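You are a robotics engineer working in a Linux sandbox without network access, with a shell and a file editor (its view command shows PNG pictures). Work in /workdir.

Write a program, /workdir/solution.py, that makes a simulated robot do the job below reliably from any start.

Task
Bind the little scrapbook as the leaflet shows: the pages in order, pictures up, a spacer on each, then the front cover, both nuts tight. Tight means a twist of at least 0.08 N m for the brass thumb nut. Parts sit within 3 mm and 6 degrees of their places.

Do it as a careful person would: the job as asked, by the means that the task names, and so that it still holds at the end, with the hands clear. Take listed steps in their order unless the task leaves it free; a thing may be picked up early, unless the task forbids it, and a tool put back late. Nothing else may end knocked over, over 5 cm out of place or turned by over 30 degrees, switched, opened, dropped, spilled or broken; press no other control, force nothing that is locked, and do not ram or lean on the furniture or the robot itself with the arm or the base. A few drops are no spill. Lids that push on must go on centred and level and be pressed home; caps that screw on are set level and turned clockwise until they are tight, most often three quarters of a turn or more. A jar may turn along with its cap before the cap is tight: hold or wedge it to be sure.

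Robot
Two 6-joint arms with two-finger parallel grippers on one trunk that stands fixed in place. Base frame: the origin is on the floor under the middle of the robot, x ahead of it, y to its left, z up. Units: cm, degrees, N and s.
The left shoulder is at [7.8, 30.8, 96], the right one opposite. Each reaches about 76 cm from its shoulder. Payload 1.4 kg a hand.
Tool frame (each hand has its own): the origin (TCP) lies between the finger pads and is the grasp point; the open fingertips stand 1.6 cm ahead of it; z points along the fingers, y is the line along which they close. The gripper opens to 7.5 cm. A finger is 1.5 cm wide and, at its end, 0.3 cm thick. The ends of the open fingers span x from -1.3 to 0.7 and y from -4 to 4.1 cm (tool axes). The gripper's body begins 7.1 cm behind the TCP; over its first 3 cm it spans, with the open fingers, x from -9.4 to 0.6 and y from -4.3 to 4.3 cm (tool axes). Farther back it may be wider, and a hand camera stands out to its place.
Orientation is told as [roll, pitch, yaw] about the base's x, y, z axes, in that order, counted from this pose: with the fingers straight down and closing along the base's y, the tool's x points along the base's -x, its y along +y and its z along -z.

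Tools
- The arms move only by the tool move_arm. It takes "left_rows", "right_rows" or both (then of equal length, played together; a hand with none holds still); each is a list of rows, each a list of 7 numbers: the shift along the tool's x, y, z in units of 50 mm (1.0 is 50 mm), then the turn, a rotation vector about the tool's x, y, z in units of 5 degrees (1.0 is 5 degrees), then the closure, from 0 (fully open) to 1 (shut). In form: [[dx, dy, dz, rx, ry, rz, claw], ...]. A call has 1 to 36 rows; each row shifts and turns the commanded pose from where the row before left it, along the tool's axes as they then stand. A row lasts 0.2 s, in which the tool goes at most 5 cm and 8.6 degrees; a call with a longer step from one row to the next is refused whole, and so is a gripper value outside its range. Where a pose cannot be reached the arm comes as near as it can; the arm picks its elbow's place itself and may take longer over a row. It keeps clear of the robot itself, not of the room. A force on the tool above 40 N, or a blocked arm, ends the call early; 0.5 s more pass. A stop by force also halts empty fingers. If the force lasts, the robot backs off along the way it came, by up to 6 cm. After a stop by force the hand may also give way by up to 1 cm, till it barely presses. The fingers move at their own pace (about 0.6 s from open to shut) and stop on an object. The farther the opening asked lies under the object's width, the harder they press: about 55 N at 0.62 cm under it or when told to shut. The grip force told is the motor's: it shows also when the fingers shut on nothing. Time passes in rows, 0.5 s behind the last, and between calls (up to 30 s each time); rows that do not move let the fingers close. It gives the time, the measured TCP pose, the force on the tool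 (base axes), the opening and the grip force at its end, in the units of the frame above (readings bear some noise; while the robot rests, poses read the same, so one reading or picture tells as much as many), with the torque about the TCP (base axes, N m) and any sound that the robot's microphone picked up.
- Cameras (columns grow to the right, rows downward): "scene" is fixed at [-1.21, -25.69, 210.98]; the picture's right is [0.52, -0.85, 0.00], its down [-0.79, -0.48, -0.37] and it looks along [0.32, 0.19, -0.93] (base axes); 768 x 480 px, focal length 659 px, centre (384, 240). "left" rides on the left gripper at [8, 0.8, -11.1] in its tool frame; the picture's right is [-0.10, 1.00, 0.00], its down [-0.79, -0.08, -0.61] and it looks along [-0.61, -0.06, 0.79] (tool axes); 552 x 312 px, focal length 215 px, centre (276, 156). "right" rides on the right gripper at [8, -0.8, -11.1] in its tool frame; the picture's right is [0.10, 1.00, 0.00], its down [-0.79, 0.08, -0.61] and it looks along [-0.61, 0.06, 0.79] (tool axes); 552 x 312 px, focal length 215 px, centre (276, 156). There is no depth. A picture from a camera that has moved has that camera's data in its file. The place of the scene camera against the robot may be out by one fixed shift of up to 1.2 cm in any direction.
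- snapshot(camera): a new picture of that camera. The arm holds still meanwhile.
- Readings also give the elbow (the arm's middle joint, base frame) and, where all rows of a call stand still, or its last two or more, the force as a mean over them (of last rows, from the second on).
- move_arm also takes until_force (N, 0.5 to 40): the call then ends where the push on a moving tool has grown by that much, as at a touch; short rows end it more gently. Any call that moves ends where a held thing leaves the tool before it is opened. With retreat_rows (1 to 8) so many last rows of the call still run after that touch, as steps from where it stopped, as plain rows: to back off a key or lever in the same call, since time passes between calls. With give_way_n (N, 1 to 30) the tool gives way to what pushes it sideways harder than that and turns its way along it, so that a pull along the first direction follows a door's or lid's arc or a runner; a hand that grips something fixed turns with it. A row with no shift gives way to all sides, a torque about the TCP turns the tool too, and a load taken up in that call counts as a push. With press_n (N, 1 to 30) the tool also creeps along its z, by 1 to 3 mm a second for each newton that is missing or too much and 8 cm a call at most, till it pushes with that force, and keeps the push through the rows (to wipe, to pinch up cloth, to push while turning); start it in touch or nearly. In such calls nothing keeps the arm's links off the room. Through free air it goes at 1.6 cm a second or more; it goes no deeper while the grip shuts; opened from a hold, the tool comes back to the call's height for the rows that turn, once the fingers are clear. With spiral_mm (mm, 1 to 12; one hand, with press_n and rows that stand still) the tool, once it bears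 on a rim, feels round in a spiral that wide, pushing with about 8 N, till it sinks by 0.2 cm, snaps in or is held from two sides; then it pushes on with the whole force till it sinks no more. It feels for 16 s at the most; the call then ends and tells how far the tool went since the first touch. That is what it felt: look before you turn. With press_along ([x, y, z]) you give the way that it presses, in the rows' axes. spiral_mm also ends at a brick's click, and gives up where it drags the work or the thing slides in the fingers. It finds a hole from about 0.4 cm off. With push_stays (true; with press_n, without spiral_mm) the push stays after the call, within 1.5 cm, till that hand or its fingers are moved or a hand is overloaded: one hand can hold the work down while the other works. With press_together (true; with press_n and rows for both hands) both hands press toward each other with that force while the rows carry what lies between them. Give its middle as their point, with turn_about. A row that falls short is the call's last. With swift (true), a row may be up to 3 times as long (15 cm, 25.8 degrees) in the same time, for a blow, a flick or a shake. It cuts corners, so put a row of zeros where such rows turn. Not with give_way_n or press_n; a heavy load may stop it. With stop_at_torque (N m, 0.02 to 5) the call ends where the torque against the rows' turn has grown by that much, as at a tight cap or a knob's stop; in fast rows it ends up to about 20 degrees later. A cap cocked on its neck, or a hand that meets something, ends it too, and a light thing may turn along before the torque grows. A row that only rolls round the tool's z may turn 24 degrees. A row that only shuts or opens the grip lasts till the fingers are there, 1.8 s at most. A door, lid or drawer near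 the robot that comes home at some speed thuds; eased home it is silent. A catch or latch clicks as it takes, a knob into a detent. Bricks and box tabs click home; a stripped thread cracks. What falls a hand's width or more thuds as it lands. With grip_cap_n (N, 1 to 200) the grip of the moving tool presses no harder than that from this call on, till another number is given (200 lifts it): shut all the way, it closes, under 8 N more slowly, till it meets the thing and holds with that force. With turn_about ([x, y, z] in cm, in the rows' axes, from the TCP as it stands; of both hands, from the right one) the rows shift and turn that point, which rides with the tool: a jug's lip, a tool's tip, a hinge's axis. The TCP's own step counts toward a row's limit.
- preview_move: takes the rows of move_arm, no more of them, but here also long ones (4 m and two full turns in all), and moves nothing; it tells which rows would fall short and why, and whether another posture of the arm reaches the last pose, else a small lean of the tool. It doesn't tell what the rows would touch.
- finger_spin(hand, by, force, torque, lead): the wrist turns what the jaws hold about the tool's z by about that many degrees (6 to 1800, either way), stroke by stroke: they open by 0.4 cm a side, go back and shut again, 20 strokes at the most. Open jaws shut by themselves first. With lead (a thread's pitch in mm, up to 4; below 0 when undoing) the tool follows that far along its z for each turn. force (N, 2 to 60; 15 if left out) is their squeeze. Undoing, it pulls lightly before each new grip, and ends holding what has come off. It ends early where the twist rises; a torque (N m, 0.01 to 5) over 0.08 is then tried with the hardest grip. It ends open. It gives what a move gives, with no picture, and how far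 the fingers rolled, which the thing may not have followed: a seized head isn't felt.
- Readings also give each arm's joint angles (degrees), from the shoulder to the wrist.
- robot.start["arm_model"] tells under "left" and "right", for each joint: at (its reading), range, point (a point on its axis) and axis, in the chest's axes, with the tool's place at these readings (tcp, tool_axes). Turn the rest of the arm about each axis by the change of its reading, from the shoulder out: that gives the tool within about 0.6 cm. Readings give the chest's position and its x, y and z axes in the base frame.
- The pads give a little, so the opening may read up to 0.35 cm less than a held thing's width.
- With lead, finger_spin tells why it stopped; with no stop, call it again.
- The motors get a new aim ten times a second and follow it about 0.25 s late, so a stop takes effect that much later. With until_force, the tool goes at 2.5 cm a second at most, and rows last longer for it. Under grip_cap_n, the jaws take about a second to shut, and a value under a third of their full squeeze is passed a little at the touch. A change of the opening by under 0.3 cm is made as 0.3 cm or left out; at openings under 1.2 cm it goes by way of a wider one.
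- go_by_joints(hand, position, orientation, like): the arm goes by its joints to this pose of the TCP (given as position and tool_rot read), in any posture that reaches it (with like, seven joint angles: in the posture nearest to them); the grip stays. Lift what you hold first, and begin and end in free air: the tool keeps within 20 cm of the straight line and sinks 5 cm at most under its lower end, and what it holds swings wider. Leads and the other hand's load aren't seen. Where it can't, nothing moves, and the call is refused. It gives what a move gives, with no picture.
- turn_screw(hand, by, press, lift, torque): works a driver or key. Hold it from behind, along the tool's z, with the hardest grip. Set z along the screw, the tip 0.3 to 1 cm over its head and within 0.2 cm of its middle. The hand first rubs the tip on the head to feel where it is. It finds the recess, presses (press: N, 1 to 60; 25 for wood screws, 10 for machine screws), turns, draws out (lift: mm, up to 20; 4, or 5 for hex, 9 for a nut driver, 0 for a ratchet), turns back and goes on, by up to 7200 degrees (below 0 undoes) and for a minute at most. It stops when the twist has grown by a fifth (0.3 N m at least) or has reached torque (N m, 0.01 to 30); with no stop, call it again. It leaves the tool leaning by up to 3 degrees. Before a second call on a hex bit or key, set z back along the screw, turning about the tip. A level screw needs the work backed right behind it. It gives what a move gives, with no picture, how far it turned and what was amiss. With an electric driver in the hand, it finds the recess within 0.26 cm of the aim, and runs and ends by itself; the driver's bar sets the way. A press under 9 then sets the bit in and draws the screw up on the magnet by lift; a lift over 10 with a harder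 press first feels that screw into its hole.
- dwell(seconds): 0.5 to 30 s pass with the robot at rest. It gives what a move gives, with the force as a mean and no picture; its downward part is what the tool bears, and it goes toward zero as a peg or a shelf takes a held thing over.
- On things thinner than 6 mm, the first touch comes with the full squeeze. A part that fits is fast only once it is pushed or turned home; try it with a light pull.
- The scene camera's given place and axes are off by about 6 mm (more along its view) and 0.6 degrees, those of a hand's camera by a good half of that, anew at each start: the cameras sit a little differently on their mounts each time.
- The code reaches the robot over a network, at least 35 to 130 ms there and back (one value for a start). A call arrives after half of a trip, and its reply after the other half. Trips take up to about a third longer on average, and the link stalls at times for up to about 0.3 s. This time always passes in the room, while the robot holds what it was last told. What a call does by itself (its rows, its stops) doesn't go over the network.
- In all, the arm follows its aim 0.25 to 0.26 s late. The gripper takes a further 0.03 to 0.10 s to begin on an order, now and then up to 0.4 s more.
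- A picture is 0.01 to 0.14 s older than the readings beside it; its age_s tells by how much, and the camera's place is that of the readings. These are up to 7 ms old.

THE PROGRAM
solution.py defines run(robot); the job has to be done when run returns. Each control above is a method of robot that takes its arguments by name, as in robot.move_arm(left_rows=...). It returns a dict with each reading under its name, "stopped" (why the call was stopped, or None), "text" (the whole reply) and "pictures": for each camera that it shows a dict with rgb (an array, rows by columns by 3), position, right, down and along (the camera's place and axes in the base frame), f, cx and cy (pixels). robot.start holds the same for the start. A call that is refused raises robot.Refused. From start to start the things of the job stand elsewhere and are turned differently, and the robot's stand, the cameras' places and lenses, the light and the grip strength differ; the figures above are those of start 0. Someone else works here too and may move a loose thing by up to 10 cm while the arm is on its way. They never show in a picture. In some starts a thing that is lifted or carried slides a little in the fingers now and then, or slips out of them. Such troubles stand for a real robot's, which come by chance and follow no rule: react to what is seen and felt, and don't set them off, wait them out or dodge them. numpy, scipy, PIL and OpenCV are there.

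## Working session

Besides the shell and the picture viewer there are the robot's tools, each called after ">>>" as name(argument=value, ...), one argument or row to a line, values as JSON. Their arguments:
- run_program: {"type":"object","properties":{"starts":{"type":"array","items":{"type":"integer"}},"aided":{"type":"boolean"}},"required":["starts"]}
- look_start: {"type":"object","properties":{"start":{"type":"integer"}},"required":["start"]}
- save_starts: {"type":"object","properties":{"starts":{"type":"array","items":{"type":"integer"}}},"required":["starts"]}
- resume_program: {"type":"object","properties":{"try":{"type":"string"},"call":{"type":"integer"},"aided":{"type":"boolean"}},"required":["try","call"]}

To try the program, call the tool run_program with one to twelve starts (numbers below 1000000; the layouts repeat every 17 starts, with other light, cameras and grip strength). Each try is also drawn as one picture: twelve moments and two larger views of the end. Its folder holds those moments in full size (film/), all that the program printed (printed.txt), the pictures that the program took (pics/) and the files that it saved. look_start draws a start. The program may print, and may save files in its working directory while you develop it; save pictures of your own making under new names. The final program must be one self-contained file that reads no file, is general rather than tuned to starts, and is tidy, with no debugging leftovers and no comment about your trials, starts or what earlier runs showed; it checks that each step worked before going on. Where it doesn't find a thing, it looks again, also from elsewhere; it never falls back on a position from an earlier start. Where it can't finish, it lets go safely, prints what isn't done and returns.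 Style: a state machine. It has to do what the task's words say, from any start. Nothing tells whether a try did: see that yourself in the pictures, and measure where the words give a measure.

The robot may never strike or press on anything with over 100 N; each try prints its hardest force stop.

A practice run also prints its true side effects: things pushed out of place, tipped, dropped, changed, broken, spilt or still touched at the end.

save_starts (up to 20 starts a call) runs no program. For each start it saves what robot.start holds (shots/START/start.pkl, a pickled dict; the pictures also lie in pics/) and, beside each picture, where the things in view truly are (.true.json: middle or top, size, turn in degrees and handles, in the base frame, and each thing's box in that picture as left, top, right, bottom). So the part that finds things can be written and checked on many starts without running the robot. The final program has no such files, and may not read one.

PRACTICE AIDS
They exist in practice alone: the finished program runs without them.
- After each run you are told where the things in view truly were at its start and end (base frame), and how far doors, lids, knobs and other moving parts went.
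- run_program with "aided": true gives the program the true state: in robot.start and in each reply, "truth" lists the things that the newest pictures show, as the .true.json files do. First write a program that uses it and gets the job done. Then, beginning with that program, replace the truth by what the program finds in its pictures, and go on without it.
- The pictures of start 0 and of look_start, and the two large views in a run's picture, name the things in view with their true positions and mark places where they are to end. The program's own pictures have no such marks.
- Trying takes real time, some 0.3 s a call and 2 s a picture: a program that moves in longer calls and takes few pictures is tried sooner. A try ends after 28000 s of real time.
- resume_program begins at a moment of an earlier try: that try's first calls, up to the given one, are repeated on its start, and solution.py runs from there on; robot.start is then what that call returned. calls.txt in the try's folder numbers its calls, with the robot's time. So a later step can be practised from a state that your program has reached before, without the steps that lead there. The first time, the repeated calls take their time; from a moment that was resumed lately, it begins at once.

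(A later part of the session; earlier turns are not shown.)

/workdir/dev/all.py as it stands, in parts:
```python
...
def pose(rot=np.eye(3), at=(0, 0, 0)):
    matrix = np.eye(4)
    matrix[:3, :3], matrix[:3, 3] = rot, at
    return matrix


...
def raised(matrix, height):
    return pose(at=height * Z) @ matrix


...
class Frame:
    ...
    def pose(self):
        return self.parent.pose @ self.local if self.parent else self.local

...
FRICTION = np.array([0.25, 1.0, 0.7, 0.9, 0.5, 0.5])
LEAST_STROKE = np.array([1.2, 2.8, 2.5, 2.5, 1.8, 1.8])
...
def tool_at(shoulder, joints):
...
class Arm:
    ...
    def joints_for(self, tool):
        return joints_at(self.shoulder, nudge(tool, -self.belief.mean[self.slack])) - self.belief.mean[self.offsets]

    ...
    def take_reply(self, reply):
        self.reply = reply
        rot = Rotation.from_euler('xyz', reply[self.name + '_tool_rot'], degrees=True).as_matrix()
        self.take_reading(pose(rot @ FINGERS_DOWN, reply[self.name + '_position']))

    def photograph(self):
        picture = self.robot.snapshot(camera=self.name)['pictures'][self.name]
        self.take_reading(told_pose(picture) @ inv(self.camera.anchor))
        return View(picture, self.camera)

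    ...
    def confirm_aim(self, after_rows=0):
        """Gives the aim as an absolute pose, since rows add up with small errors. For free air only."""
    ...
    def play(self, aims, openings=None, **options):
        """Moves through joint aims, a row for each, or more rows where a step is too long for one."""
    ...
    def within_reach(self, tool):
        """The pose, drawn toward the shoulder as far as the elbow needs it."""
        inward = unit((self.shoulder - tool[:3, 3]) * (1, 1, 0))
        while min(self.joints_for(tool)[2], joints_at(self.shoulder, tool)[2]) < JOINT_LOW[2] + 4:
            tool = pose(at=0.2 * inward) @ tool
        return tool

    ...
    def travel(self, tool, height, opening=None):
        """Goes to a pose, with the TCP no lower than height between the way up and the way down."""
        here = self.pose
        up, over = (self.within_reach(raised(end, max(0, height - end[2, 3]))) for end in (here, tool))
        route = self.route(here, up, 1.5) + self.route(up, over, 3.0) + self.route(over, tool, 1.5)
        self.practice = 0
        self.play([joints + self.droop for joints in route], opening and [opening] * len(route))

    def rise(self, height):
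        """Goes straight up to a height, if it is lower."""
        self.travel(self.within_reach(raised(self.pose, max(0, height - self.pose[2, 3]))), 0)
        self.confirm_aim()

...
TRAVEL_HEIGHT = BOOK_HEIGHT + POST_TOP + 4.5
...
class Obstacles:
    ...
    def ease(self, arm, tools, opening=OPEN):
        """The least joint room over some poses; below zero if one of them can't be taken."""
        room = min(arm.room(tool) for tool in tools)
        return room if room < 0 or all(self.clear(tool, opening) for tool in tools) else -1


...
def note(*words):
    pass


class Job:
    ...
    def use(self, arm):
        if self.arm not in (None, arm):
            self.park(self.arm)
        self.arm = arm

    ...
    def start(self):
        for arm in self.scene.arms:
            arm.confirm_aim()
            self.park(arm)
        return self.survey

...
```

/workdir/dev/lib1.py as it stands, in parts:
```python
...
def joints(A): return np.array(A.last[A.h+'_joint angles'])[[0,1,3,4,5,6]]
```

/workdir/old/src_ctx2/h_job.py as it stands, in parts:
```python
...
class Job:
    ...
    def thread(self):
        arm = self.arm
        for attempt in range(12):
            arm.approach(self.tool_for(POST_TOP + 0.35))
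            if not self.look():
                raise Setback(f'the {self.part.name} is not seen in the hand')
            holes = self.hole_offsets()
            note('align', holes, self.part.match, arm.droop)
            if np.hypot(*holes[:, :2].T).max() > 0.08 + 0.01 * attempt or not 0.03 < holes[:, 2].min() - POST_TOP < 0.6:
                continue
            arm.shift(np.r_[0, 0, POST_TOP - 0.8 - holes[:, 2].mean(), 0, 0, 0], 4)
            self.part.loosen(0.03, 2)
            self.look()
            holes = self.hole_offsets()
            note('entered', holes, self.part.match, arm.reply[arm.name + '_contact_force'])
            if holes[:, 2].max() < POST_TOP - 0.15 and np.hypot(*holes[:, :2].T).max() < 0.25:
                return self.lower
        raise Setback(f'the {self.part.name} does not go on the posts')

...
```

```bash
cd /workdir; cat src/d_vision.py; cat dev/wrap.py dev/build.sh dev/t33.py
```

```text
# ---------------------------------------------------------------- pictures

def told_pose(picture):
    axes = np.c_[picture['right'], picture['down'], picture['along']]
    return pose(Rotation.from_matrix(axes).as_matrix(), picture['position'])


class View:
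    """A picture, the frame of its camera, and the gain that takes the models' colours to its own."""

    def __init__(self, picture, camera):
        self.rgb, self.camera, self.gain = picture['rgb'].astype(np.float32), camera, np.ones(3)
        self.focus, self.centre = picture['f'], np.array([picture['cx'], picture['cy']]) - 0.5
        self.size = np.array(self.rgb.shape[1::-1])
        self.follow()

    def follow(self):
        self.pose = self.camera.pose
        self.eye = self.pose[:3, 3]

    def grid(self, step):
        return np.stack(np.meshgrid(*(np.arange(step // 2, size, step) for size in self.size)), -1).reshape(-1, 2)

    def rays(self, pixels):
        return np.c_[(pixels - self.centre) / self.focus, np.ones(len(pixels))] @ self.pose[:3, :3].T

    def project(self, points, camera=None):
        seen = apply(inv(self.pose if camera is None else camera), points)
        return self.centre + self.focus * seen[..., :2] / np.maximum(seen[..., 2:], 1e-3), seen[..., 2]

    def inside(self, pixels):
        return ((pixels > 4) & (pixels < self.size - 5)).all(-1)

    def sample(self, pixels):
        pixels = pixels.astype(np.float32)
        return cv2.remap(self.rgb, pixels[..., 0], pixels[..., 1], cv2.INTER_CUBIC, borderMode=cv2.BORDER_REPLICATE)

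    def cast(self, bodies, pixels):
        """What the models show at the pixels: depth, colour and the index of the body."""
        rays = self.rays(pixels.reshape(-1, 2))
        depth, colour, owner = np.full(len(rays), np.inf), np.full(rays.shape, np.nan), np.full(len(rays), -1)
        for index, body in enumerate(bodies):
            into = inv(body.pose)
            origin, local = apply(into, self.eye), rays @ into[:3, :3].T
            near, far, _ = body.shape.bounds.span(origin, local)
            close = np.flatnonzero((near < far) & (far > 0))
            for solid in body.shape.solids if len(close) else ():
                hit, reach, paint = solid.cast(origin, local[close])
                front = reach < depth[close[hit]]
                hit = close[hit[front]]
                depth[hit], colour[hit], owner[hit] = reach[front], paint[front], index
        return depth, colour, owner

    def balance(self, bodies):
        """Sets the gain from where the models expect the board, or else from all known colours."""
        pixels = self.grid(8)
        expected, seen = self.cast(bodies, pixels)[1], self.rgb[pixels[:, 1], pixels[:, 0]]
        board = (expected == COLOURS['board']).all(1)
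        use = board if board.sum() > 60 else np.isfinite(expected).all(1)
        if use.any():
            self.gain = np.median(seen[use] / expected[use], axis=0)

    def rates(self, points, normals, about):
        """How the points move along their normals, in pixels, as their body is nudged about a point."""
        seen = apply(inv(self.pose), points)
        shift = np.c_[normals, -(normals * seen[:, :2]).sum(1) / seen[:, 2]] @ self.pose[:3, :3].T
        shift *= self.focus / seen[:, 2:]
        return np.c_[shift, np.cross(points - about, shift)]


class Edges:
    """Edge points of one body, and the pixels at which a picture shows them."""

    def __init__(self, body, local, normals, found, trust):
        self.body, self.local, self.normals, self.found, self.trust = body, local, normals, found, trust

    def misses(self, view):
        return ((self.found - view.project(apply(self.body.pose, self.local))[0]) * self.normals).sum(1)

    def match(self, view):
        """The share of the edge points that the picture shows where the model has them."""
        return np.mean((self.trust > 0.25) & (np.abs(self.misses(view)) < 1.0))

    def equations(self, view, tolerance):
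        """Robust normal equations for the belief's numbers, damped by what a model can be trusted to."""
        place = self.body.pose
        misses, rates = self.misses(view), view.rates(apply(place, self.local), self.normals, place[:3, 3])
        weighted = rates.T * (self.trust / (1 + (misses / tolerance) ** 2) ** 2 / max(0.5, tolerance / 2) ** 2)
        damping = np.linalg.inv(np.eye(6) + weighted @ rates * spread(0.015, 0.1) ** 2)
        motion = self.body.frame.motion(place[:3, 3]) - view.camera.motion(place[:3, 3])
        return motion.T @ damping @ weighted @ rates @ motion, motion.T @ damping @ weighted @ misses


def visible_edges(view, bodies, wanted):
    """The edge points of the wanted bodies that nothing hides: body index, place on it, pixel, normal, depth."""
    groups = []
    for body in wanted:
        place = body.pose
        edges = body.shape.edges(apply(inv(place), view.eye))
        pixels, depth = view.project(apply(place, edges[:, :3]))
        along = unit(view.project(apply(place, edges[:, :3] + 0.01 * edges[:, 3:]))[0] - pixels)
        groups.append((np.full(len(edges), bodies.index(body)), edges[:, :3], pixels, along @ [[0, 1], [-1, 0]], depth))
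    who, local, pixels, normals, depth = map(np.concatenate, zip(*groups))
    shown = (depth > 2) & view.inside(pixels)
    shown[shown] = view.cast(bodies, pixels[shown])[0] > depth[shown] - 0.12
    return who[shown], local[shown], pixels[shown], normals[shown], depth[shown]


ACROSS = np.arange(-3.75, 4, 0.5)
RUNS, EVEN_LIGHT = 5, 0.0006


def expected_runs(view, bodies, covers, who, pixels, normals, distance):
    """The runs of one colour that the models show across each edge point, and how far they can be relied on.

    Three more runs, a red, a green and a blue one, stand for a background whose colour is not known.
    """
    depth, colour, owner = (array.reshape(len(who), len(ACROSS), *array.shape[1:]) for array in
                            view.cast(bodies + covers, pixels[:, None] + ACROSS[:, None] * normals[:, None]))
    own, middle = owner == who[:, None], len(ACROSS) // 2
    free = np.isnan(colour).any(2) | ((owner >= len(bodies)) & ~own)
    hidden = free & ~own & (depth < distance[:, None] - 0.6)
    colour = np.where(free[..., None], 0, colour * view.gain)
    steps = np.abs(np.diff(colour, axis=1)).sum(2)
    run = np.cumsum(np.pad(steps > 0, ((0, 0), (1, 0))), axis=1)
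    breaks = hidden[:, 1:] | hidden[:, :-1] | ((steps > 0) & ~own[:, 1:] & ~own[:, :-1])
    cuts = np.cumsum(np.pad(breaks, ((0, 0), (1, 0))), axis=1)
    run += RUNS // 2 - run[:, [middle]] + 1
    sure = (cuts == cuts[:, [middle]]) & (run >= 0) & (run < RUNS) & ~hidden
    window = np.clip(1 - 3 * gaussian_filter1d(1.0 - sure, 1.5, axis=1), 0, 1)
    usable = (steps[:, middle - 1] > 15 * view.gain.mean()) & (window[:, middle - 1:middle + 1].min(1) > 0.6)
    window *= np.exp(-0.5 * (ACROSS / np.where(free, 1.8, 2.6)) ** 2)
    runs = ((run[:, None] == np.arange(RUNS)[:, None]) & sure[:, None])[..., None] * colour[:, None]
    runs = np.concatenate([runs, 100.0 * (free & sure)[:, None, :, None] * np.eye(3)[:, None]], axis=1)
    return gaussian_filter1d(runs, 1.5, axis=2, mode='nearest'), window, usable & own[:, middle - 1:middle + 1].any(1)


def measure_edges(view, bodies, covers, wanted, reach):
    """Slides the models' colours along each edge's normal, up to reach pixels, to where they fit best.

    Each run of colour takes its own brightness, as shadows fall unevenly; on brass, brightness is left out.
    """
    who, local, pixels, normals, depth = visible_edges(view, bodies + covers, wanted)
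    if not len(who):
        return []
    runs, window, usable = expected_runs(view, bodies, covers, who, pixels, normals, depth)
    if not usable.any():
        return []
    who, local, pixels, normals, runs, window = (array[usable] for array in (who, local, pixels, normals, runs, window))
    shifts = np.arange(-2 * reach, 2 * reach + 1) / 2
    spots = pixels[:, None] + np.arange(ACROSS[0] - reach, ACROSS[-1] + reach + 0.1, 0.5)[:, None] * normals[:, None]
    sideways = (normals @ [[0, 1], [-1, 0]])[:, None]
    seen = gaussian_filter1d(sum(view.sample(spots + k * sideways) for k in (-0.9, 0, 0.9)) / 3, 0.7, axis=1)
    seen = np.lib.stride_tricks.sliding_window_view(seen, len(ACROSS), axis=1).swapaxes(2, 3)
    glare = np.array([body.shape.shiny * unit(body.shape.colour * view.gain) if body.shape.shiny else 0 * Z
                      for body in bodies + covers])[who, None, None]
    share = (window / window.sum(1, keepdims=True))[:, None, :, None]

    def prepared(profiles):
        profiles = profiles - glare * (profiles * glare).sum(3, keepdims=True)
        level = (profiles * share).sum(2, keepdims=True)
        return ((profiles - 0.75 * level) * np.sqrt(share)).reshape(*profiles.shape[:2], -1), (level ** 2).sum((2, 3))

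    (runs, brightness), (seen, level) = prepared(runs), prepared(seen)
    present = (brightness > 1) & (np.arange(RUNS + 3) < RUNS)
    link = np.diff(np.eye(RUNS + 3), axis=0) * (present[:, 1:] & present[:, :-1])[..., None]
    stiffness = EVEN_LIGHT * (np.sqrt(brightness) * present).sum(1)[:, None, None] ** 2 * link.swapaxes(1, 2) @ link
    stiffness += 1e-3 * np.eye(RUNS + 3)
    overlap, power = seen @ runs.swapaxes(1, 2), (seen ** 2).sum(2)
    left = power - ((overlap @ np.linalg.inv(runs @ runs.swapaxes(1, 2) + stiffness)) * overlap).sum(2)
    contrast = np.maximum(power - 0.25 ** 2 * level, 0)
    likeness = (contrast - left) / (contrast + 6 * view.gain.mean() ** 2)
    each, best = np.arange(len(who)), np.clip((likeness - 0.15 * (shifts / reach) ** 2).argmax(1), 1, len(shifts) - 2)
    before, peak, after = (likeness[each, best + k] for k in (-1, 0, 1))
    shift = shifts[best] + 0.5 * np.clip(0.5 * (before - after) / np.minimum(before - 2 * peak + after, -1e-6), -1, 1)
    found, trust = pixels + shift[:, None] * normals, np.clip((peak - 0.4) / 0.4, 0, 1)
    groups = [(body, who == (bodies + covers).index(body)) for body in wanted]
    return [Edges(body, local[mine], normals[mine], found[mine], trust[mine]) for body, mine in groups if mine.sum() >= 8]


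def shows_wrong_face(view, nut):
    """Whether the face that a nut shows belies its pose: only its bottom has a hole."""
    facing = unit(apply(inv(nut.pose), view.eye) - nut.shape.middle)[2]
    rings = np.array([ring((NUT_HEIGHT if facing > 0 else 0.05) * Z, radius, 16)[:, :3] for radius in (0.08, 0.52)])
    inner, outer = view.sample(view.project(apply(nut.pose, rings))[0]).sum(2)
    return abs(facing) > 0.4 and (inner.mean() < 0.6 * np.percentile(outer, 20)) == (facing > 0)


def merit(body, match):
    """How good a fit is. A nut's outline fits several slants, but it seldom lies tipped."""
    slant = min(tilt(body.pose), 180 - tilt(body.pose))
    return match - body.shape.round * (0 if slant < 15 else 0.05 if slant > 75 else 0.25)


def colour_features(rgb):
    logs = np.log(np.maximum(rgb, 0) + 4)
    return np.stack([logs[..., 0] - logs[..., 1], logs[..., 2] - logs[..., 1], logs.mean(-1)], -1)


def colour_likeness(rgb, shape):
    """From 0 to 1, how much colours are like a shape's own. Brass mirrors its surroundings, so it gets more leeway."""
    unlike = (colour_features(rgb) - colour_features(shape.colour)) / ((0.2, 0.4, 0.7) if shape.round else (0.13, 0.15, 0.4))
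    return np.exp(-0.5 * (unlike ** 2).sum(-1))


def colour_pattern(shape, gap, size):
    """Seen from above about its middle: where a shape has its own colour, and a rim where it has not."""
    offsets = (np.arange(size) - size // 2) * gap
    points = shape.middle + np.stack(np.meshgrid(offsets, offsets, [0]), -1).reshape(-1, 3)
    eye, depth, colour = shape.middle + 1000 * Z, np.full(len(points), np.inf), np.zeros(points.shape)
    for solid in shape.solids:
        hit, reach, paint = solid.cast(eye, points - eye)
        front = reach < depth[hit]
        depth[hit[front]], colour[hit[front]] = reach[front], paint[front]
    own = (colour == shape.colour).all(1).reshape(size, size).astype(np.float32)
    near = cv2.dilate(own, cv2.getStructuringElement(cv2.MORPH_ELLIPSE, (2 * round(0.9 / gap) + 1,) * 2))
    return own, (near - own) * np.isfinite(colour).all(1).reshape(size, size).astype(np.float32)


def colour_guesses(view, shape, plane, zone, hidden, count):
    """Places in a zone of a level plane at which the picture has the shape's colour pattern, best first.

    Each is given as the poses that it may mean: a long shape may lie either way round.
    """
    gap = 0.2 if shape.round else 0.25
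    xs, ys = np.arange(*zone[:2], gap), np.arange(*zone[2:], gap)
    pixels, depth = view.project(apply(plane, np.stack(np.meshgrid(xs, ys, [0]), -1)[:, :, 0]))
    free = view.inside(pixels) & (depth > 2) & (depth < 70)
    free[free] = ~hidden(pixels[free], depth[free])
    alike, free = (colour_likeness(view.sample(pixels) / view.gain, shape) * free).astype(np.float32), free.astype(np.float32)
    size = 2 * round((np.linalg.norm((shape.high - shape.low)[:2]) / 2 + 1) / gap) + 1
    pattern, best, angles = colour_pattern(shape, gap, size), np.zeros(free.shape), np.zeros(free.shape)
    for angle in [0] if shape.round else range(0, 360, 10):
        spin, shares = cv2.getRotationMatrix2D((size // 2, size // 2), -angle, 1), []
        for mask in pattern:
            mask = cv2.warpAffine(mask, spin, (size, size)) / mask.sum()
            total, shown = (cv2.filter2D(image, -1, mask, borderType=cv2.BORDER_CONSTANT) for image in (alike, free))
            shares.append(total / np.maximum(shown, 0.7))
        score = shares[0] - shares[1]
        angles[score > best] = angle
        best = np.maximum(best, score)
    guesses = []
    while len(guesses) < count and best.max() > 0.2:
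        row, column = np.unravel_index(best.argmax(), best.shape)
        guesses.append([plane @ pose(turn(Z, angles[row, column] + half), (xs[column], ys[row], 0))
                        @ pose(at=-shape.middle * (1, 1, 0)) for half in ((0, 180) if shape.long else (0,))])
        cv2.circle(best, (int(column), int(row)), round(1.6 / gap), 0, -1)
    return guesses




# ================= development wrapper (not part of the final program)
import pickle, time, traceback, io, os
_LOG = []; _NOTES = []; _T = [0.0]; _JOB = [None]; _STATES = {}; _BASE = [0]
def _fmt(w):
    if isinstance(w, np.ndarray):
        if w.shape == (4, 4): w = np.r_[w[:3, 3], np.degrees(Rotation.from_matrix(w[:3, :3]).as_rotvec())]
        return '[' + ' '.join(f'{x:.2f}' for x in w.ravel()) + ']'
    if isinstance(w, (float, np.floating)): return f'{w:.2f}'
    return str(w)
def _shapes(scene):
    return [b.shape for b in scene.fixture + scene.parts + [f for a in scene.arms for f in a.fingers + [a.palm]] if not getattr(b.shape, 'round', 0) or b not in scene.parts] + [NUT, CROWN]
def _dump(job):
    ids = {id(s): i for i, s in enumerate(_shapes(job.scene))}
    class P(pickle.Pickler):
        def persistent_id(s, o):
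            if o is job.robot: return ('robot', 0)
            if isinstance(o, type) and globals().get(o.__name__) is o and o.__module__ == Job.__module__: return ('cls', o.__name__)
            if id(o) in ids: return ('shape', ids[id(o)])
            if isinstance(o, np.ndarray) and o.dtype == np.uint8 and o.ndim == 3: return ('none', 0)
    f = io.BytesIO(); P(f).dump(job); return f.getvalue()
def _load(data, robot, first):
    class R: start = first
    shapes = _shapes(Scene(R))
    class U(pickle.Unpickler):
        def persistent_load(s, p):
            return dict(robot=lambda: robot, cls=lambda: globals()[p[1]], shape=lambda: shapes[p[1]], none=lambda: None)[p[0]]()
    job = U(io.BytesIO(data)).load()
    fresh = Job(R)
    for old, new in [(job, fresh), (job.scene, fresh.scene), *zip(job.scene.arms, fresh.scene.arms), *zip(job.scene.parts, fresh.scene.parts)]:
        for k, v in new.__dict__.items(): old.__dict__.setdefault(k, v)
    return job
def note(*words):
    call = _BASE[0] + len(_LOG) - 1
    if words[0] == 'STATE' and _JOB[0] is not None: _STATES[call] = _dump(_JOB[0])
    if words[0] == 'holes' and _NOTES and _NOTES[-1].split(' ', 2)[2] == ' '.join(_fmt(w) for w in words): return
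    _NOTES.append(f'{call} {_T[0]:.0f}s ' + ' '.join(_fmt(w) for w in words))
class _Logged:
    def __init__(s, robot):
        s.r, s.start, s.Refused = robot, robot.start, robot.Refused
        _LOG.append(dict(name='start', args={}, res=robot.start))
    def __getattr__(s, n):
        def f(**k):
            try: r = getattr(s.r, n)(**k)
            except s.Refused as e:
                _LOG.append(dict(name=n, args=k, res=None, refused=str(e))); note('REFUSED', n, str(e)[:200]); raise
            _T[0] = r.get('time_s', _T[0])
            _LOG.append(dict(name=n, args=k, res=r)); return r
        return f
def run(robot):
    t = time.time(); live = type(robot).__name__ != 'Replay'; first = robot.start
    try:
        logged = _Logged(robot); resume = globals().get('RESUME')
        if resume:
            saved = pickle.load(open(f'/workdir/runs/{resume[0]}/states.pkl', 'rb')); first = saved['first']
            _JOB[0] = _load(saved[resume[1]], logged, first); _BASE[0] = resume[1]
        else: _JOB[0] = Job(logged)
        globals().get('experiment', Job.run)(_JOB[0])
    except Exception:
        _NOTES.append(traceback.format_exc()); print(traceback.format_exc()[-600:])
    finally:
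        if live:
            for entry in _LOG[1:]:
                for picture in ((entry['res'] or {}).get('pictures') or {}).values():
                    picture['rgb'] = cv2.imencode('.png', picture['rgb'])[1]
            pickle.dump(_LOG, open('log.pkl', 'wb')); open('notes.txt', 'w').write('\n'.join(_NOTES) + '\n')
            pickle.dump(dict(_STATES, first=first), open('states.pkl', 'wb'))
            print('real', round(time.time() - t), 'sim', _T[0], 'calls', len(_LOG), 'todo', len(_JOB[0].todo), 'setbacks', sum('SETBACK' in n for n in _NOTES))
#!/bin/bash
# build.sh [extra.py] : development build
cd /workdir; cat src/*.py $1 dev/wrap.py > solution.py; python -m py_compile solution.py && wc -l solution.py
"""joint residuals of the approach calls"""
exec(open('/workdir/dev/fw.py').read())
def calls(run):
    L=pickle.load(open(f'/workdir/runs/{run}/log.pkl','rb'));cmd={};out=[]
    def meas(r,h): return pose(Rotation.from_euler('xyz', r[h + '_tool_rot'], degrees=True).as_matrix() @ FINGERS_DOWN, r[h + '_position'])
    prev={}
    for c,e in enumerate(L):
        r=e['res'];a=e['args']
        if not r or e['name']=='snapshot': continue
        if e['name']=='go_by_joints': h=a['hand'];cmd[h]=pose(Rotation.from_euler('xyz',a['orientation'],degrees=True).as_matrix()@FINGERS_DOWN,a['position'])
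        elif e['name']=='move_arm':
            h='left' if 'left_rows' in a else 'right'
            if h not in cmd: continue
            aims=[joints_at(SHOULDERS[h],cmd[h])]
            for row in a[h+'_rows']: cmd[h]=cmd[h]@nudge(np.eye(4),np.array(row[:6])*ROW_UNITS);aims.append(joints_at(SHOULDERS[h],cmd[h]))
            if r['stopped']: cmd[h]=meas(r,h)
            out.append(dict(c=c,h=h,aims=np.array(aims),j=joints_at(SHOULDERS[h],meas(r,h)),j0=prev.get(h),f=r[h+'_contact_force'],t=r['time_s'],stopped=r['stopped'],w=r[h+'_width']))
        else: continue
        prev[h]=joints_at(SHOULDERS[h],meas(r,h))
    return out
if __name__=='__main__':
    a,b=int(sys.argv[2]),int(sys.argv[3])
    for o in calls(sys.argv[1]):
        if a<=o['c']<=b and len(o['aims'])==9: print(o['c'],o['h'][0],'j',o['j'].round(1),'res',o['j']-o['aims'][-1],'stroke',(o['aims'][-1]-o['aims'][3]).round(1))
```

```bash
cd /workdir; cat > dev/x_prof.py <<'EOF'
def experiment(job):
    postures = [('right',[22,64,46,64,4,-114]),('right',[26,66,38,70,16,80]),('right',[33,60,53,53,18,55]),('left',[-32,65,48,40,-28,-55])]
    lin = lambda n: list(np.linspace(1,0,n+1)[1:])
    profiles = dict(
      now=(1,[0.5,1,1]+lin(5),None), eased=(1,[0.5,1,1,1,0.8,0.6,0.42,0.27,0.15,0.07,0.02,0,0],None), big=(2,[0.5,1,1]+lin(5),None),
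      fast=(1,[0.5,1,1,1]+lin(2),None), slow=(1,[0.5,1,1]+lin(12),None), settle=(1,[0.5,1,1]+lin(5)+[0]*6,None),
      dither=(1,[0.5,1,1]+lin(3)+[-0.5,-0.5,0.42,0.42,-0.34,-0.34,0.26,0.26,-0.18,-0.18,0.1,0.1,0],0), step=(1,[0.5,1,1,1,0,0],None))
    job.start()
    out=[]
    for name,j in postures:
        arm=[a for a in job.scene.arms if a.name==name][0]; job.use(arm)
        tool=raised(tool_at(arm.shoulder,np.array(j,float)),3)
        arm.travel(raised(tool,2),TRAVEL_HEIGHT+3); arm.confirm_aim()
        goal=arm.joints_for(tool)
        stroke=goal-arm.joints_for(arm.within_reach(raised(tool,2.0)))
        way=np.where(stroke<-0.05,-1,1); stroke=way*np.maximum(np.abs(stroke),LEAST_STROKE)
        for pn,(k,shares,fr) in profiles.items():
            aim=goal+way*FRICTION*(1 if fr is None else fr); res=[];tcp=[]
            for i in range(8):
                arm.play([aim-s*k*stroke for s in shares])
                arm.photograph() if 0 else None
                res.append(arm.joints-goal); tcp.append(arm.pose[:3,3]-tool[:3,3])
                if i==7:
                    j0=arm.joints.copy(); arm.take_reply(job.robot.dwell(seconds=2)); creep=arm.joints-j0
            res=np.array(res);tcp=np.array(tcp)
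            note(name,pn,'sd',res[1:].std(0),'tcp sd',tcp[1:].std(0),'mean',res[1:].mean(0),'creep',creep)
            out.append((name,pn,res,tcp))
            arm.confirm_aim()
        arm.rise(TRAVEL_HEIGHT+3)
    pickle.dump(out,open('prof.pkl','wb'))
EOF
dev/build.sh dev/x_prof.py
```

```text
2036 solution.py
```

>>> run_program(
  starts=[200030],
)

```text
start 200030: the program ran to its end; ended at 882 s after 341 calls; force stops 0; side effects: none; picture: runs/027_start200030/film.png
truly, at the start (base frame, cm): blue scrapbook page middle [47.0, 5.0, 75.7], turned -90.0 degrees; grey spacer strip middle [46.5, -23.5, 75.5], turned -90.0 degrees; yellow scrapbook page middle [56.2, 19.5, 75.7], turned -90.0 degrees; grey spacer strip middle [46.5, -29.0, 75.5], turned -90.0 degrees; green scrapbook page middle [56.2, 5.0, 75.7], turned -90.0 degrees; grey spacer strip middle [46.5, -34.5, 75.5], turned -90.0 degrees; pink scrapbook page middle [47.0, 19.5, 75.7], turned -90.0 degrees; grey spacer strip middle [46.5, -40.0, 75.5], turned -90.0 degrees; scrapbook front middle [56.2, -26.6, 75.6], turned -90.0 degrees; brass thumb nut middle [56.2, -37.5, 74.9], turned -90.0 degrees; brass thumb nut middle [54.1, -49.1, 74.0], turned -31.0 degrees; green craft board middle [52.0, -10.0, 74.6], turned -90.0 degrees; scrapbook back middle [54.5, -10.1, 77.1], turned -90.0 degrees
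truly, at the end (base frame, cm): blue scrapbook page middle [47.0, 5.0, 75.7], turned -90.0 degrees; grey spacer strip middle [46.5, -23.5, 75.5], turned -90.0 degrees; yellow scrapbook page middle [56.2, 19.5, 75.7], turned -90.0 degrees; grey spacer strip middle [46.5, -29.0, 75.5], turned -90.0 degrees; green scrapbook page middle [56.2, 5.0, 75.7], turned -90.0 degrees; grey spacer strip middle [46.5, -34.5, 75.5], turned -90.0 degrees; pink scrapbook page middle [47.0, 19.5, 75.7], turned -90.0 degrees; grey spacer strip middle [46.5, -40.0, 75.5], turned -90.0 degrees; scrapbook front middle [56.2, -26.6, 75.6], turned -90.0 degrees; brass thumb nut middle [56.2, -37.5, 74.9], turned -90.0 degrees; brass thumb nut middle [54.1, -49.1, 74.0], turned -31.0 degrees; scrapbook back middle [54.5, -10.1, 77.1], turned -90.0 degrees; green craft board middle [52.0, -10.0, 74.6], turned -90.0 degrees; scrapbook leaflet middle [83.6, -11.8, 86.8], turned -79.0 degrees
real 359 sim 881.7 calls 342 todo 14 setbacks 0
```

```bash
cd /workdir; cut -d' ' -f3- runs/027_start200030/notes.txt | sed 's/0\././g'
```

```text
right now sd [.08 .20 .54 .36 .13 .14] tcp sd [.10 .07 .26] mean [.23 .07 .65 -.76 -.05 -.13] creep [.01 .02 -.10 .08 -.00 -.01]
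right eased sd [.06 .27 .60 .36 .09 .13] tcp sd [.08 .05 .09] mean [.17 .24 .24 -.40 -.03 .07] creep [-.02 -.12 .24 -.16 .09 .02]
right big sd [.08 .39 .79 .59 .12 .09] tcp sd [.05 .10 .11] mean [.06 .57 -.27 -.12 -.13 -.01] creep [.04 .05 -.15 .13 -.10 -.03]
right fast sd [.09 .56 1.18 .69 .08 .07] tcp sd [.13 .07 .19] mean [.00 .25 .50 -.39 -.03 .13] creep [.04 .11 -.34 .10 .06 .04]
right slow sd [.07 .60 1.03 .62 .18 .08] tcp sd [.09 .07 .11] mean [.15 1.33 -1.49 .24 -.45 .22] creep [.00 -.10 .12 -.11 -.04 -.01]
right settle sd [.10 .28 .68 .41 .15 .13] tcp sd [.08 .07 .10] mean [.14 .22 .26 -.39 -.05 -.04] creep [.00 -.04 .06 -.02 -.00 -.00]
right dither sd [.07 .22 .46 .29 .09 .11] tcp sd [.08 .06 .25] mean [-.22 .25 -.31 .16 .08 .15] creep [.04 .03 -.31 .06 .01 -.06]
right step sd [.06 .27 .54 .32 .09 .19] tcp sd [.06 .06 .17] mean [.05 .67 -.44 .02 .13 .15] creep [-.00 .00 -.03 .03 .01 .10]
right now sd [.06 .38 .89 .55 .13 .15] tcp sd [.07 .07 .31] mean [.01 .38 .77 -.56 .09 .01] creep [.01 .40 -.35 .12 .02 -.05]
right eased sd [.08 .85 1.94 1.06 .08 .10] tcp sd [.15 .07 .43] mean [-.02 .58 .69 -.64 .07 .13] creep [.02 -.05 .14 -.10 -.00 -.03]
right big sd [.07 .48 .97 .56 .11 .14] tcp sd [.13 .04 .32] mean [-.07 .96 -.36 .10 .04 .23] creep [.07 -.17 .46 -.19 -.09 -.03]
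right fast sd [.14 .61 1.24 .73 .09 .09] tcp sd [.14 .08 .32] mean [.06 .22 .99 -1.00 .02 .02] creep [.00 .01 .36 -.06 .05 .08]
right slow sd [.13 .38 1.01 .68 .11 .15] tcp sd [.11 .09 .29] mean [.17 .03 1.79 -1.35 -.13 .10] creep [.00 .16 -.27 .22 .02 .02]
right settle sd [.06 .74 .94 .48 .10 .14] tcp sd [.07 .02 .27] mean [.04 .21 1.14 -.83 .13 .07] creep [.02 -.13 .31 -.18 -.00 -.02]
right dither sd [.14 .84 .91 .64 .08 .13] tcp sd [.17 .12 .54] mean [-.16 .39 -1.35 .96 .02 .13] creep [.00 .19 -.33 .25 .02 .02]
right step sd [.07 1.09 1.82 1.00 .07 .11] tcp sd [.13 .08 .54] mean [.13 .75 .23 -.51 .12 .11] creep [-.00 .24 -.45 .31 .02 .03]
right now sd [.07 .37 .50 .26 .14 .12] tcp sd [.07 .05 .19] mean [.06 -.07 .87 -.82 -.05 .19] creep [-.02 .09 -.07 .07 .06 .05]
right eased sd [.06 .18 .33 .25 .14 .18] tcp sd [.06 .06 .14] mean [.03 .25 .37 -.54 .01 .22] creep [.03 .06 -.05 .05 -.09 -.01]
right big sd [.14 .70 1.15 .70 .10 .18] tcp sd [.10 .13 .20] mean [.03 .41 -.34 -.09 -.26 .15] creep [-.03 .07 -.05 .08 .06 .06]
right fast sd [.10 .21 .78 .47 .11 .17] tcp sd [.14 .13 .26] mean [.01 .57 -.86 .10 .01 .09] creep [.05 .21 .06 -.06 .02 .02]
right slow sd [.06 .25 .36 .17 .14 .13] tcp sd [.09 .04 .14] mean [-.00 .22 .29 -.72 .04 .32] creep [.02 .08 -.15 .16 .05 .01]
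right settle sd [.03 .25 .65 .46 .11 .14] tcp sd [.07 .04 .18] mean [.02 .20 .41 -.53 -.07 .11] creep [-.02 .09 -.13 .13 .06 .05]
right dither sd [.13 .16 .58 .42 .04 .16] tcp sd [.15 .08 .31] mean [-.09 -.05 -.16 .35 .02 -.09] creep [-.03 .04 -.02 .04 .04 -.05]
right step sd [.10 .37 .95 .68 .14 .15] tcp sd [.17 .06 .38] mean [.00 -.17 .46 -.46 .03 .14] creep [.00 .10 -.13 .11 .06 .02]
left now sd [.09 .26 .67 .38 .11 .11] tcp sd [.10 .12 .18] mean [.05 .26 .12 -.21 .05 .08] creep [.01 -.02 .06 -.04 -.00 -.01]
left eased sd [.06 .26 .43 .32 .16 .14] tcp sd [.06 .08 .11] mean [.04 .36 .10 -.17 .00 .16] creep [.01 -.03 .14 -.15 .04 .10]
left big sd [.09 .34 .83 .47 .06 .13] tcp sd [.14 .12 .27] mean [.16 -.04 .57 -.29 -.24 -.14] creep [-.00 -.08 .14 -.11 .04 .10]
left fast sd [.14 .56 1.20 .80 .09 .13] tcp sd [.11 .13 .27] mean [-.18 .72 -.95 .03 -.02 .13] creep [.02 -.03 .62 -.09 -.01 .03]
left slow sd [.07 .25 .85 .56 .16 .10] tcp sd [.09 .10 .20] mean [.10 .85 -1.76 1.02 -.24 .06] creep [.01 -.11 .26 -.20 .04 .09]
left settle sd [.07 .41 .98 .65 .11 .10] tcp sd [.08 .11 .12] mean [.10 .42 -.26 .18 .08 -.02] creep [.00 -.10 .23 -.23 .06 .04]
left dither sd [.07 .50 .96 .72 .03 .10] tcp sd [.17 .07 .66] mean [.01 .45 -.64 .71 .13 -.03] creep [.02 .11 -.17 .16 -.07 -.06]
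left step sd [.18 .40 1.25 .71 .12 .20] tcp sd [.27 .15 .53] mean [-.10 .77 -.68 .13 .02 .16] creep [.01 -.06 .12 -.10 .04 .09]
```

```bash
cd /workdir; cat > dev/t34.py <<'EOF'
exec(open('/workdir/dev/fw.py').read())
np.set_printoptions(precision=2,suppress=True,linewidth=200)
out=pickle.load(open('runs/027_start200030/prof.pkl','rb'))
for name,pn,res,tcp in out[:8]+out[24:27]:
    print(name,pn); print(' x',tcp[:,0],'\n y',tcp[:,1],'\n z',tcp[:,2])
L=pickle.load(open('runs/027_start200030/log.pkl','rb'))
for e in L[8:18]:
    r=e['res'];print(e['name'],r['time_s'],r['right_joint angles'],r['right_position'],r['right_tool_rot'])
print(L[12]['res']['text'])
EOF
python dev/t34.py
```

```text
right now
 x [-0.09 -0.07  0.08 -0.05 -0.24  0.03 -0.16  0.01] 
 y [0.03 0.22 0.12 0.16 0.08 0.21 0.31 0.24] 
 z [-0.37 -0.44  0.01 -0.34 -0.87 -0.14 -0.41 -0.23]
right eased
 x [-0.09 -0.02 -0.12 -0.1  -0.14  0.07  0.05 -0.15] 
 y [0.08 0.12 0.23 0.19 0.09 0.07 0.14 0.13] 
 z [-0.31 -0.35 -0.29 -0.25 -0.51 -0.27 -0.2  -0.36]
right big
 x [-0.05  0.06 -0.05  0.08  0.06  0.05 -0.06  0.05] 
 y [ 0.23  0.06  0.13  0.07 -0.18 -0.04  0.08  0.09] 
 z [-0.23 -0.37 -0.52 -0.25 -0.53 -0.24 -0.42 -0.45]
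right fast
 x [ 0.03 -0.32 -0.05  0.05 -0.17 -0.21  0.01 -0.01] 
 y [ 0.01 -0.12 -0.05 -0.03  0.07 -0.07  0.03 -0.16] 
 z [-0.32 -0.74 -0.54 -0.19 -0.3  -0.55 -0.27 -0.64]
right slow
 x [0.04 0.13 0.18 0.1  0.07 0.28 0.27 0.29] 
 y [ 0.09  0.12  0.12 -0.01  0.12  0.22  0.1   0.05] 
 z [-0.17 -0.4  -0.33 -0.57 -0.48 -0.62 -0.59 -0.67]
right settle
 x [-0.12 -0.07  0.05 -0.01 -0.14 -0.17  0.05 -0.01] 
 y [0.11 0.03 0.01 0.1  0.05 0.17 0.14 0.22] 
 z [-0.39 -0.31 -0.21 -0.36 -0.33 -0.51 -0.21 -0.25]
right dither
 x [-0.21 -0.06  0.19  0.14  0.1   0.14  0.12 -0.02] 
 y [-0.16 -0.17 -0.19 -0.22 -0.12 -0.08 -0.13 -0.25] 
 z [-0.68 -0.29 -0.11 -0.28  0.29  0.19  0.07 -0.41]
right step
 x [-0.14 -0.01 -0.09 -0.1   0.02 -0.02  0.08  0.03] 
 y [ 0.15  0.06 -0.04  0.1   0.16  0.1   0.09  0.11] 
 z [-0.45 -0.37 -0.59 -0.43 -0.35 -0.58 -0.04 -0.35]
left now
 x [-0.18 -0.09  0.04  0.15 -0.13  0.07 -0.06  0.11] 
 y [ 0.08 -0.01  0.24  0.01  0.11  0.13  0.1  -0.15] 
 z [-0.32 -0.17 -0.37  0.02 -0.47 -0.51 -0.46 -0.2 ]
left eased
 x [-0.07 -0.03  0.05  0.04 -0.12  0.01 -0.06 -0.1 ] 
 y [-0.03 -0.01  0.07  0.02  0.18  0.05 -0.04  0.16] 
 z [-0.48 -0.52 -0.45 -0.43 -0.54 -0.23 -0.28 -0.33]
left big
 x [-0.07  0.16 -0.02  0.09 -0.1  -0.08  0.02 -0.29] 
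 y [ 0.02  0.16  0.08 -0.06  0.04  0.32  0.22  0.21] 
 z [-0.36 -0.06 -0.06 -0.03 -0.11 -0.22 -0.29 -0.87]
move_arm 16.3 [22.2, 63.3, 0.0, 41.5, 69.1, 86.0, 114.1] [55.04, -4.36, 84.03] [3.9, 6.1, -91.5]
move_arm 18.5 [22.1, 63.1, 0.0, 40.9, 69.7, 86.0, 114.1] [55.19, -4.46, 84.48] [4.2, 6.2, -91.5]
move_arm 20.6 [22.2, 63.4, 0.0, 41.0, 69.6, 85.9, 114.2] [55.06, -4.42, 84.13] [3.8, 6.2, -91.6]
move_arm 22.8 [22.2, 63.7, 0.0, 41.6, 69.3, 86.2, 114.0] [54.87, -4.5, 83.6] [3.4, 5.7, -91.4]
move_arm 24.9 [22.2, 63.6, 0.0, 40.2, 70.1, 86.2, 114.2] [55.14, -4.37, 84.33] [4.1, 5.9, -91.5]
move_arm 27.1 [22.4, 63.0, 0.0, 41.9, 68.9, 86.0, 114.0] [54.95, -4.27, 84.06] [4.0, 6.2, -91.2]
move_arm 29.3 [22.3, 63.2, 0.0, 41.2, 69.4, 86.1, 114.4] [55.12, -4.34, 84.24] [4.1, 6.1, -91.7]
dwell 31.8 [22.3, 63.2, 0.0, 41.2, 69.4, 86.1, 114.4] [55.12, -4.33, 84.27] [4.1, 6.1, -91.7]
go_by_joints 32.6 [22.2, 63.2, 0.0, 41.2, 69.5, 86.0, 113.8] [55.04, -4.42, 84.21] [4.0, 6.1, -91.2]
move_arm 35.7 [22.1, 63.4, 0.0, 41.0, 69.9, 86.0, 114.1] [55.02, -4.5, 84.16] [3.7, 6.0, -91.6]
time_s: 24.9
left_position: [29.82, 37.06, 94.0]
left_tool_rot: [0.4, -9.3, 0.3]
left_contact_force: [0.2, 0.7, -0.4]
left_wrist_torque: [-0.01, 0.05, -0.01]
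left_width: 7.49
left_finger_force: 0.1
left_joint angles: [-15.2, -3.6, 0.0, 116.3, 58.2, 88.0, -14.8]
left_elbow: [6.3, 30.09, 122.3]
right_position: [55.14, -4.37, 84.33]
right_tool_rot: [4.1, 5.9, -91.5]
right_contact_force: [5.3, 2.9, -0.8]
right_wrist_torque: [-0.01, 0.04, -0.03]
right_width: 7.49
right_finger_force: 0.0
right_joint angles: [22.2, 63.6, 0.0, 40.2, 70.1, 86.2, 114.2]
right_elbow: [29.69, -20.29, 107.8]
right joints allow a turn about the tool's z of: [0.0, -20.0]
chest position: [-0.0, 0.02, 96.0]
chest axes: [[1.0, 0.0, 0.0], [0.0, 1.0, 0.0], [0.0, 0.0, 1.0]]
```

```bash
cd /workdir; python - <<'EOF'
s=open('dev/x_prof.py').read()
a=s.index('    profiles = dict('); b=s.index('    job.start()')
s=s[:a]+'''    ease=lambda n,p: list(np.linspace(1,0,n+1)[1:]**p)
    profiles = dict(
      gbj=(1,[0.5,1,1],None), eased=(1,[0.5,1,1]+ease(8,2),None), long=(1,[0.5,1,1]+ease(16,2.5),None),
      small=(0.65,[0.5,1,1]+ease(8,2),None), cubic=(1,[0.5,1,1]+ease(8,3.5),None), now=(1,[0.5,1,1]+lin(5),None))
'''+s[b:]
s=s.replace('range(8)','range(12)').replace('i==7','i==11')
s=s.replace("                arm.photograph() if 0 else None\n","                if pn=='gbj':\n                    arm.aim=aim; arm.command=tool_at(arm.shoulder,aim); arm.confirm_aim()\n")
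open('dev/x_prof.py','w').write(s)
EOF
dev/build.sh dev/x_prof.py
```

```text
2037 solution.py
```

>>> run_program(
  starts=[200030,200025],
)

```text
start 200030: the program ran to its end; ended at 925 s after 401 calls; force stops 0; side effects: none; picture: runs/028_start200030/film.png
truly, at the start (base frame, cm): blue scrapbook page middle [47.0, 5.0, 75.7], turned -90.0 degrees; grey spacer strip middle [46.5, -23.5, 75.5], turned -90.0 degrees; yellow scrapbook page middle [56.2, 19.5, 75.7], turned -90.0 degrees; grey spacer strip middle [46.5, -29.0, 75.5], turned -90.0 degrees; green scrapbook page middle [56.2, 5.0, 75.7], turned -90.0 degrees; grey spacer strip middle [46.5, -34.5, 75.5], turned -90.0 degrees; pink scrapbook page middle [47.0, 19.5, 75.7], turned -90.0 degrees; grey spacer strip middle [46.5, -40.0, 75.5], turned -90.0 degrees; scrapbook front middle [56.2, -26.6, 75.6], turned -90.0 degrees; brass thumb nut middle [56.2, -37.5, 74.9], turned -90.0 degrees; brass thumb nut middle [54.1, -49.1, 74.0], turned -31.0 degrees; green craft board middle [52.0, -10.0, 74.6], turned -90.0 degrees; scrapbook back middle [54.5, -10.1, 77.1], turned -90.0 degrees
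truly, at the end (base frame, cm): blue scrapbook page middle [47.0, 5.0, 75.7], turned -90.0 degrees; grey spacer strip middle [46.5, -23.5, 75.5], turned -90.0 degrees; yellow scrapbook page middle [56.2, 19.5, 75.7], turned -90.0 degrees; grey spacer strip middle [46.5, -29.0, 75.5], turned -90.0 degrees; green scrapbook page middle [56.2, 5.0, 75.7], turned -90.0 degrees; grey spacer strip middle [46.5, -34.5, 75.5], turned -90.0 degrees; pink scrapbook page middle [47.0, 19.5, 75.7], turned -90.0 degrees; grey spacer strip middle [46.5, -40.0, 75.5], turned -90.0 degrees; scrapbook front middle [56.2, -26.6, 75.6], turned -90.0 degrees; brass thumb nut middle [56.2, -37.5, 74.9], turned -90.0 degrees; brass thumb nut middle [54.1, -49.1, 74.0], turned -31.0 degrees; scrapbook back middle [54.5, -10.1, 77.1], turned -90.0 degrees; green craft board middle [52.0, -10.0, 74.6], turned -90.0 degrees; scrapbook leaflet middle [83.6, -11.8, 86.8], turned -79.0 degrees
real 403 sim 924.7 calls 402 todo 14 setbacks 0

start 200025: the program ran to its end; ended at 921 s after 401 calls; force stops 0; side effects: none; picture: runs/028_start200025/film.png
truly, at the start (base frame, cm): blue scrapbook page middle [42.0, 10.0, 75.7], turned -90.0 degrees; grey spacer strip middle [41.5, -18.5, 75.5], turned -90.0 degrees; yellow scrapbook page middle [51.2, 24.5, 75.7], turned -90.0 degrees; grey spacer strip middle [41.5, -24.0, 75.5], turned -90.0 degrees; green scrapbook page middle [51.2, 10.0, 75.7], turned -90.0 degrees; grey spacer strip middle [41.5, -29.5, 75.5], turned -90.0 degrees; pink scrapbook page middle [42.0, 24.5, 75.7], turned -90.0 degrees; grey spacer strip middle [41.5, -35.0, 75.5], turned -90.0 degrees; scrapbook front middle [51.2, -21.6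, 75.6], turned -90.0 degrees; brass thumb nut middle [50.0, -33.9, 74.9], turned 121.0 degrees; brass thumb nut middle [51.7, -42.6, 74.9], turned -71.0 degrees; green craft board middle [47.0, -5.0, 74.6], turned -90.0 degrees; scrapbook back middle [49.5, -5.1, 77.1], turned -90.0 degrees; orange t-shirt middle [61.1, 53.7, 77.3], its own corners (two of the hem, then the upper outer ends) [[53.8, 53.7, 73.6], [61.0, 55.1, 73.6], [66.4, 44.4, 73.6], [56.2, 62.1, 73.6]], the middle of its top edge [69.0, 52.7, 74.2], 19% lying open
truly, at the end (base frame, cm): blue scrapbook page middle [42.0, 10.0, 75.7], turned -90.0 degrees; grey spacer strip middle [41.5, -18.5, 75.5], turned -90.0 degrees; yellow scrapbook page middle [51.2, 24.5, 75.7], turned -90.0 degrees; grey spacer strip middle [41.5, -24.0, 75.5], turned -90.0 degrees; green scrapbook page middle [51.2, 10.0, 75.7], turned -90.0 degrees; grey spacer strip middle [41.5, -29.5, 75.5], turned -90.0 degrees; pink scrapbook page middle [42.0, 24.5, 75.7], turned -90.0 degrees; grey spacer strip middle [41.5, -35.0, 75.5], turned -90.0 degrees; scrapbook front middle [51.2, -21.6, 75.6], turned -90.0 degrees; brass thumb nut middle [50.0, -33.9, 74.9], turned 121.0 degrees; brass thumb nut middle [51.7, -42.6, 74.9], turned -71.0 degrees; scrapbook back middle [49.5, -5.1, 77.1], turned -90.0 degrees; green craft board middle [47.0, -5.0, 74.6], turned -90.0 degrees; scrapbook leaflet middle [81.1, -6.4, 86.8], turned -78.0 degrees
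real 392 sim 920.8 calls 402 todo 14 setbacks 0
```

```bash
cd /workdir; cat > dev/t34.py <<'EOF'
exec(open('/workdir/dev/fw.py').read())
np.set_printoptions(precision=2,suppress=True,linewidth=200)
import collections
D=collections.defaultdict(list)
for run in sys.argv[1:]:
  out=pickle.load(open(f'runs/{run}/prof.pkl','rb'))
  for name,pn,res,tcp in out:
    D[pn].append(np.r_[np.diff(tcp[1:],axis=0).std(0)/2**.5])
for k,v in D.items():
    v=np.array(v);print(k,'rms',np.sqrt((v**2).mean(0)),'z',v[:,2],'lat',np.hypot(v[:,0],v[:,1]))
EOF
python dev/t34.py 028_start200030 028_start200025
```

```text
gbj rms [0.11 0.06 0.31] z [0.27 0.6  0.18 0.24 0.25 0.3  0.23 0.18] lat [0.12 0.2  0.08 0.12 0.09 0.09 0.1  0.14]
eased rms [0.11 0.06 0.25] z [0.2  0.38 0.17 0.25 0.08 0.37 0.2  0.22] lat [0.14 0.19 0.12 0.13 0.06 0.12 0.1  0.07]
long rms [0.09 0.05 0.23] z [0.08 0.44 0.13 0.2  0.12 0.38 0.14 0.1 ] lat [0.12 0.17 0.07 0.09 0.08 0.12 0.08 0.06]
small rms [0.1  0.06 0.25] z [0.16 0.4  0.14 0.23 0.2  0.43 0.11 0.15] lat [0.09 0.19 0.1  0.11 0.09 0.17 0.07 0.07]
cubic rms [0.1  0.06 0.3 ] z [0.13 0.61 0.18 0.32 0.23 0.28 0.2  0.13] lat [0.12 0.2  0.1  0.14 0.1  0.1  0.05 0.05]
now rms [0.11 0.07 0.26] z [0.21 0.31 0.29 0.39 0.19 0.33 0.1  0.15] lat [0.12 0.17 0.16 0.16 0.08 0.12 0.09 0.08]
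```

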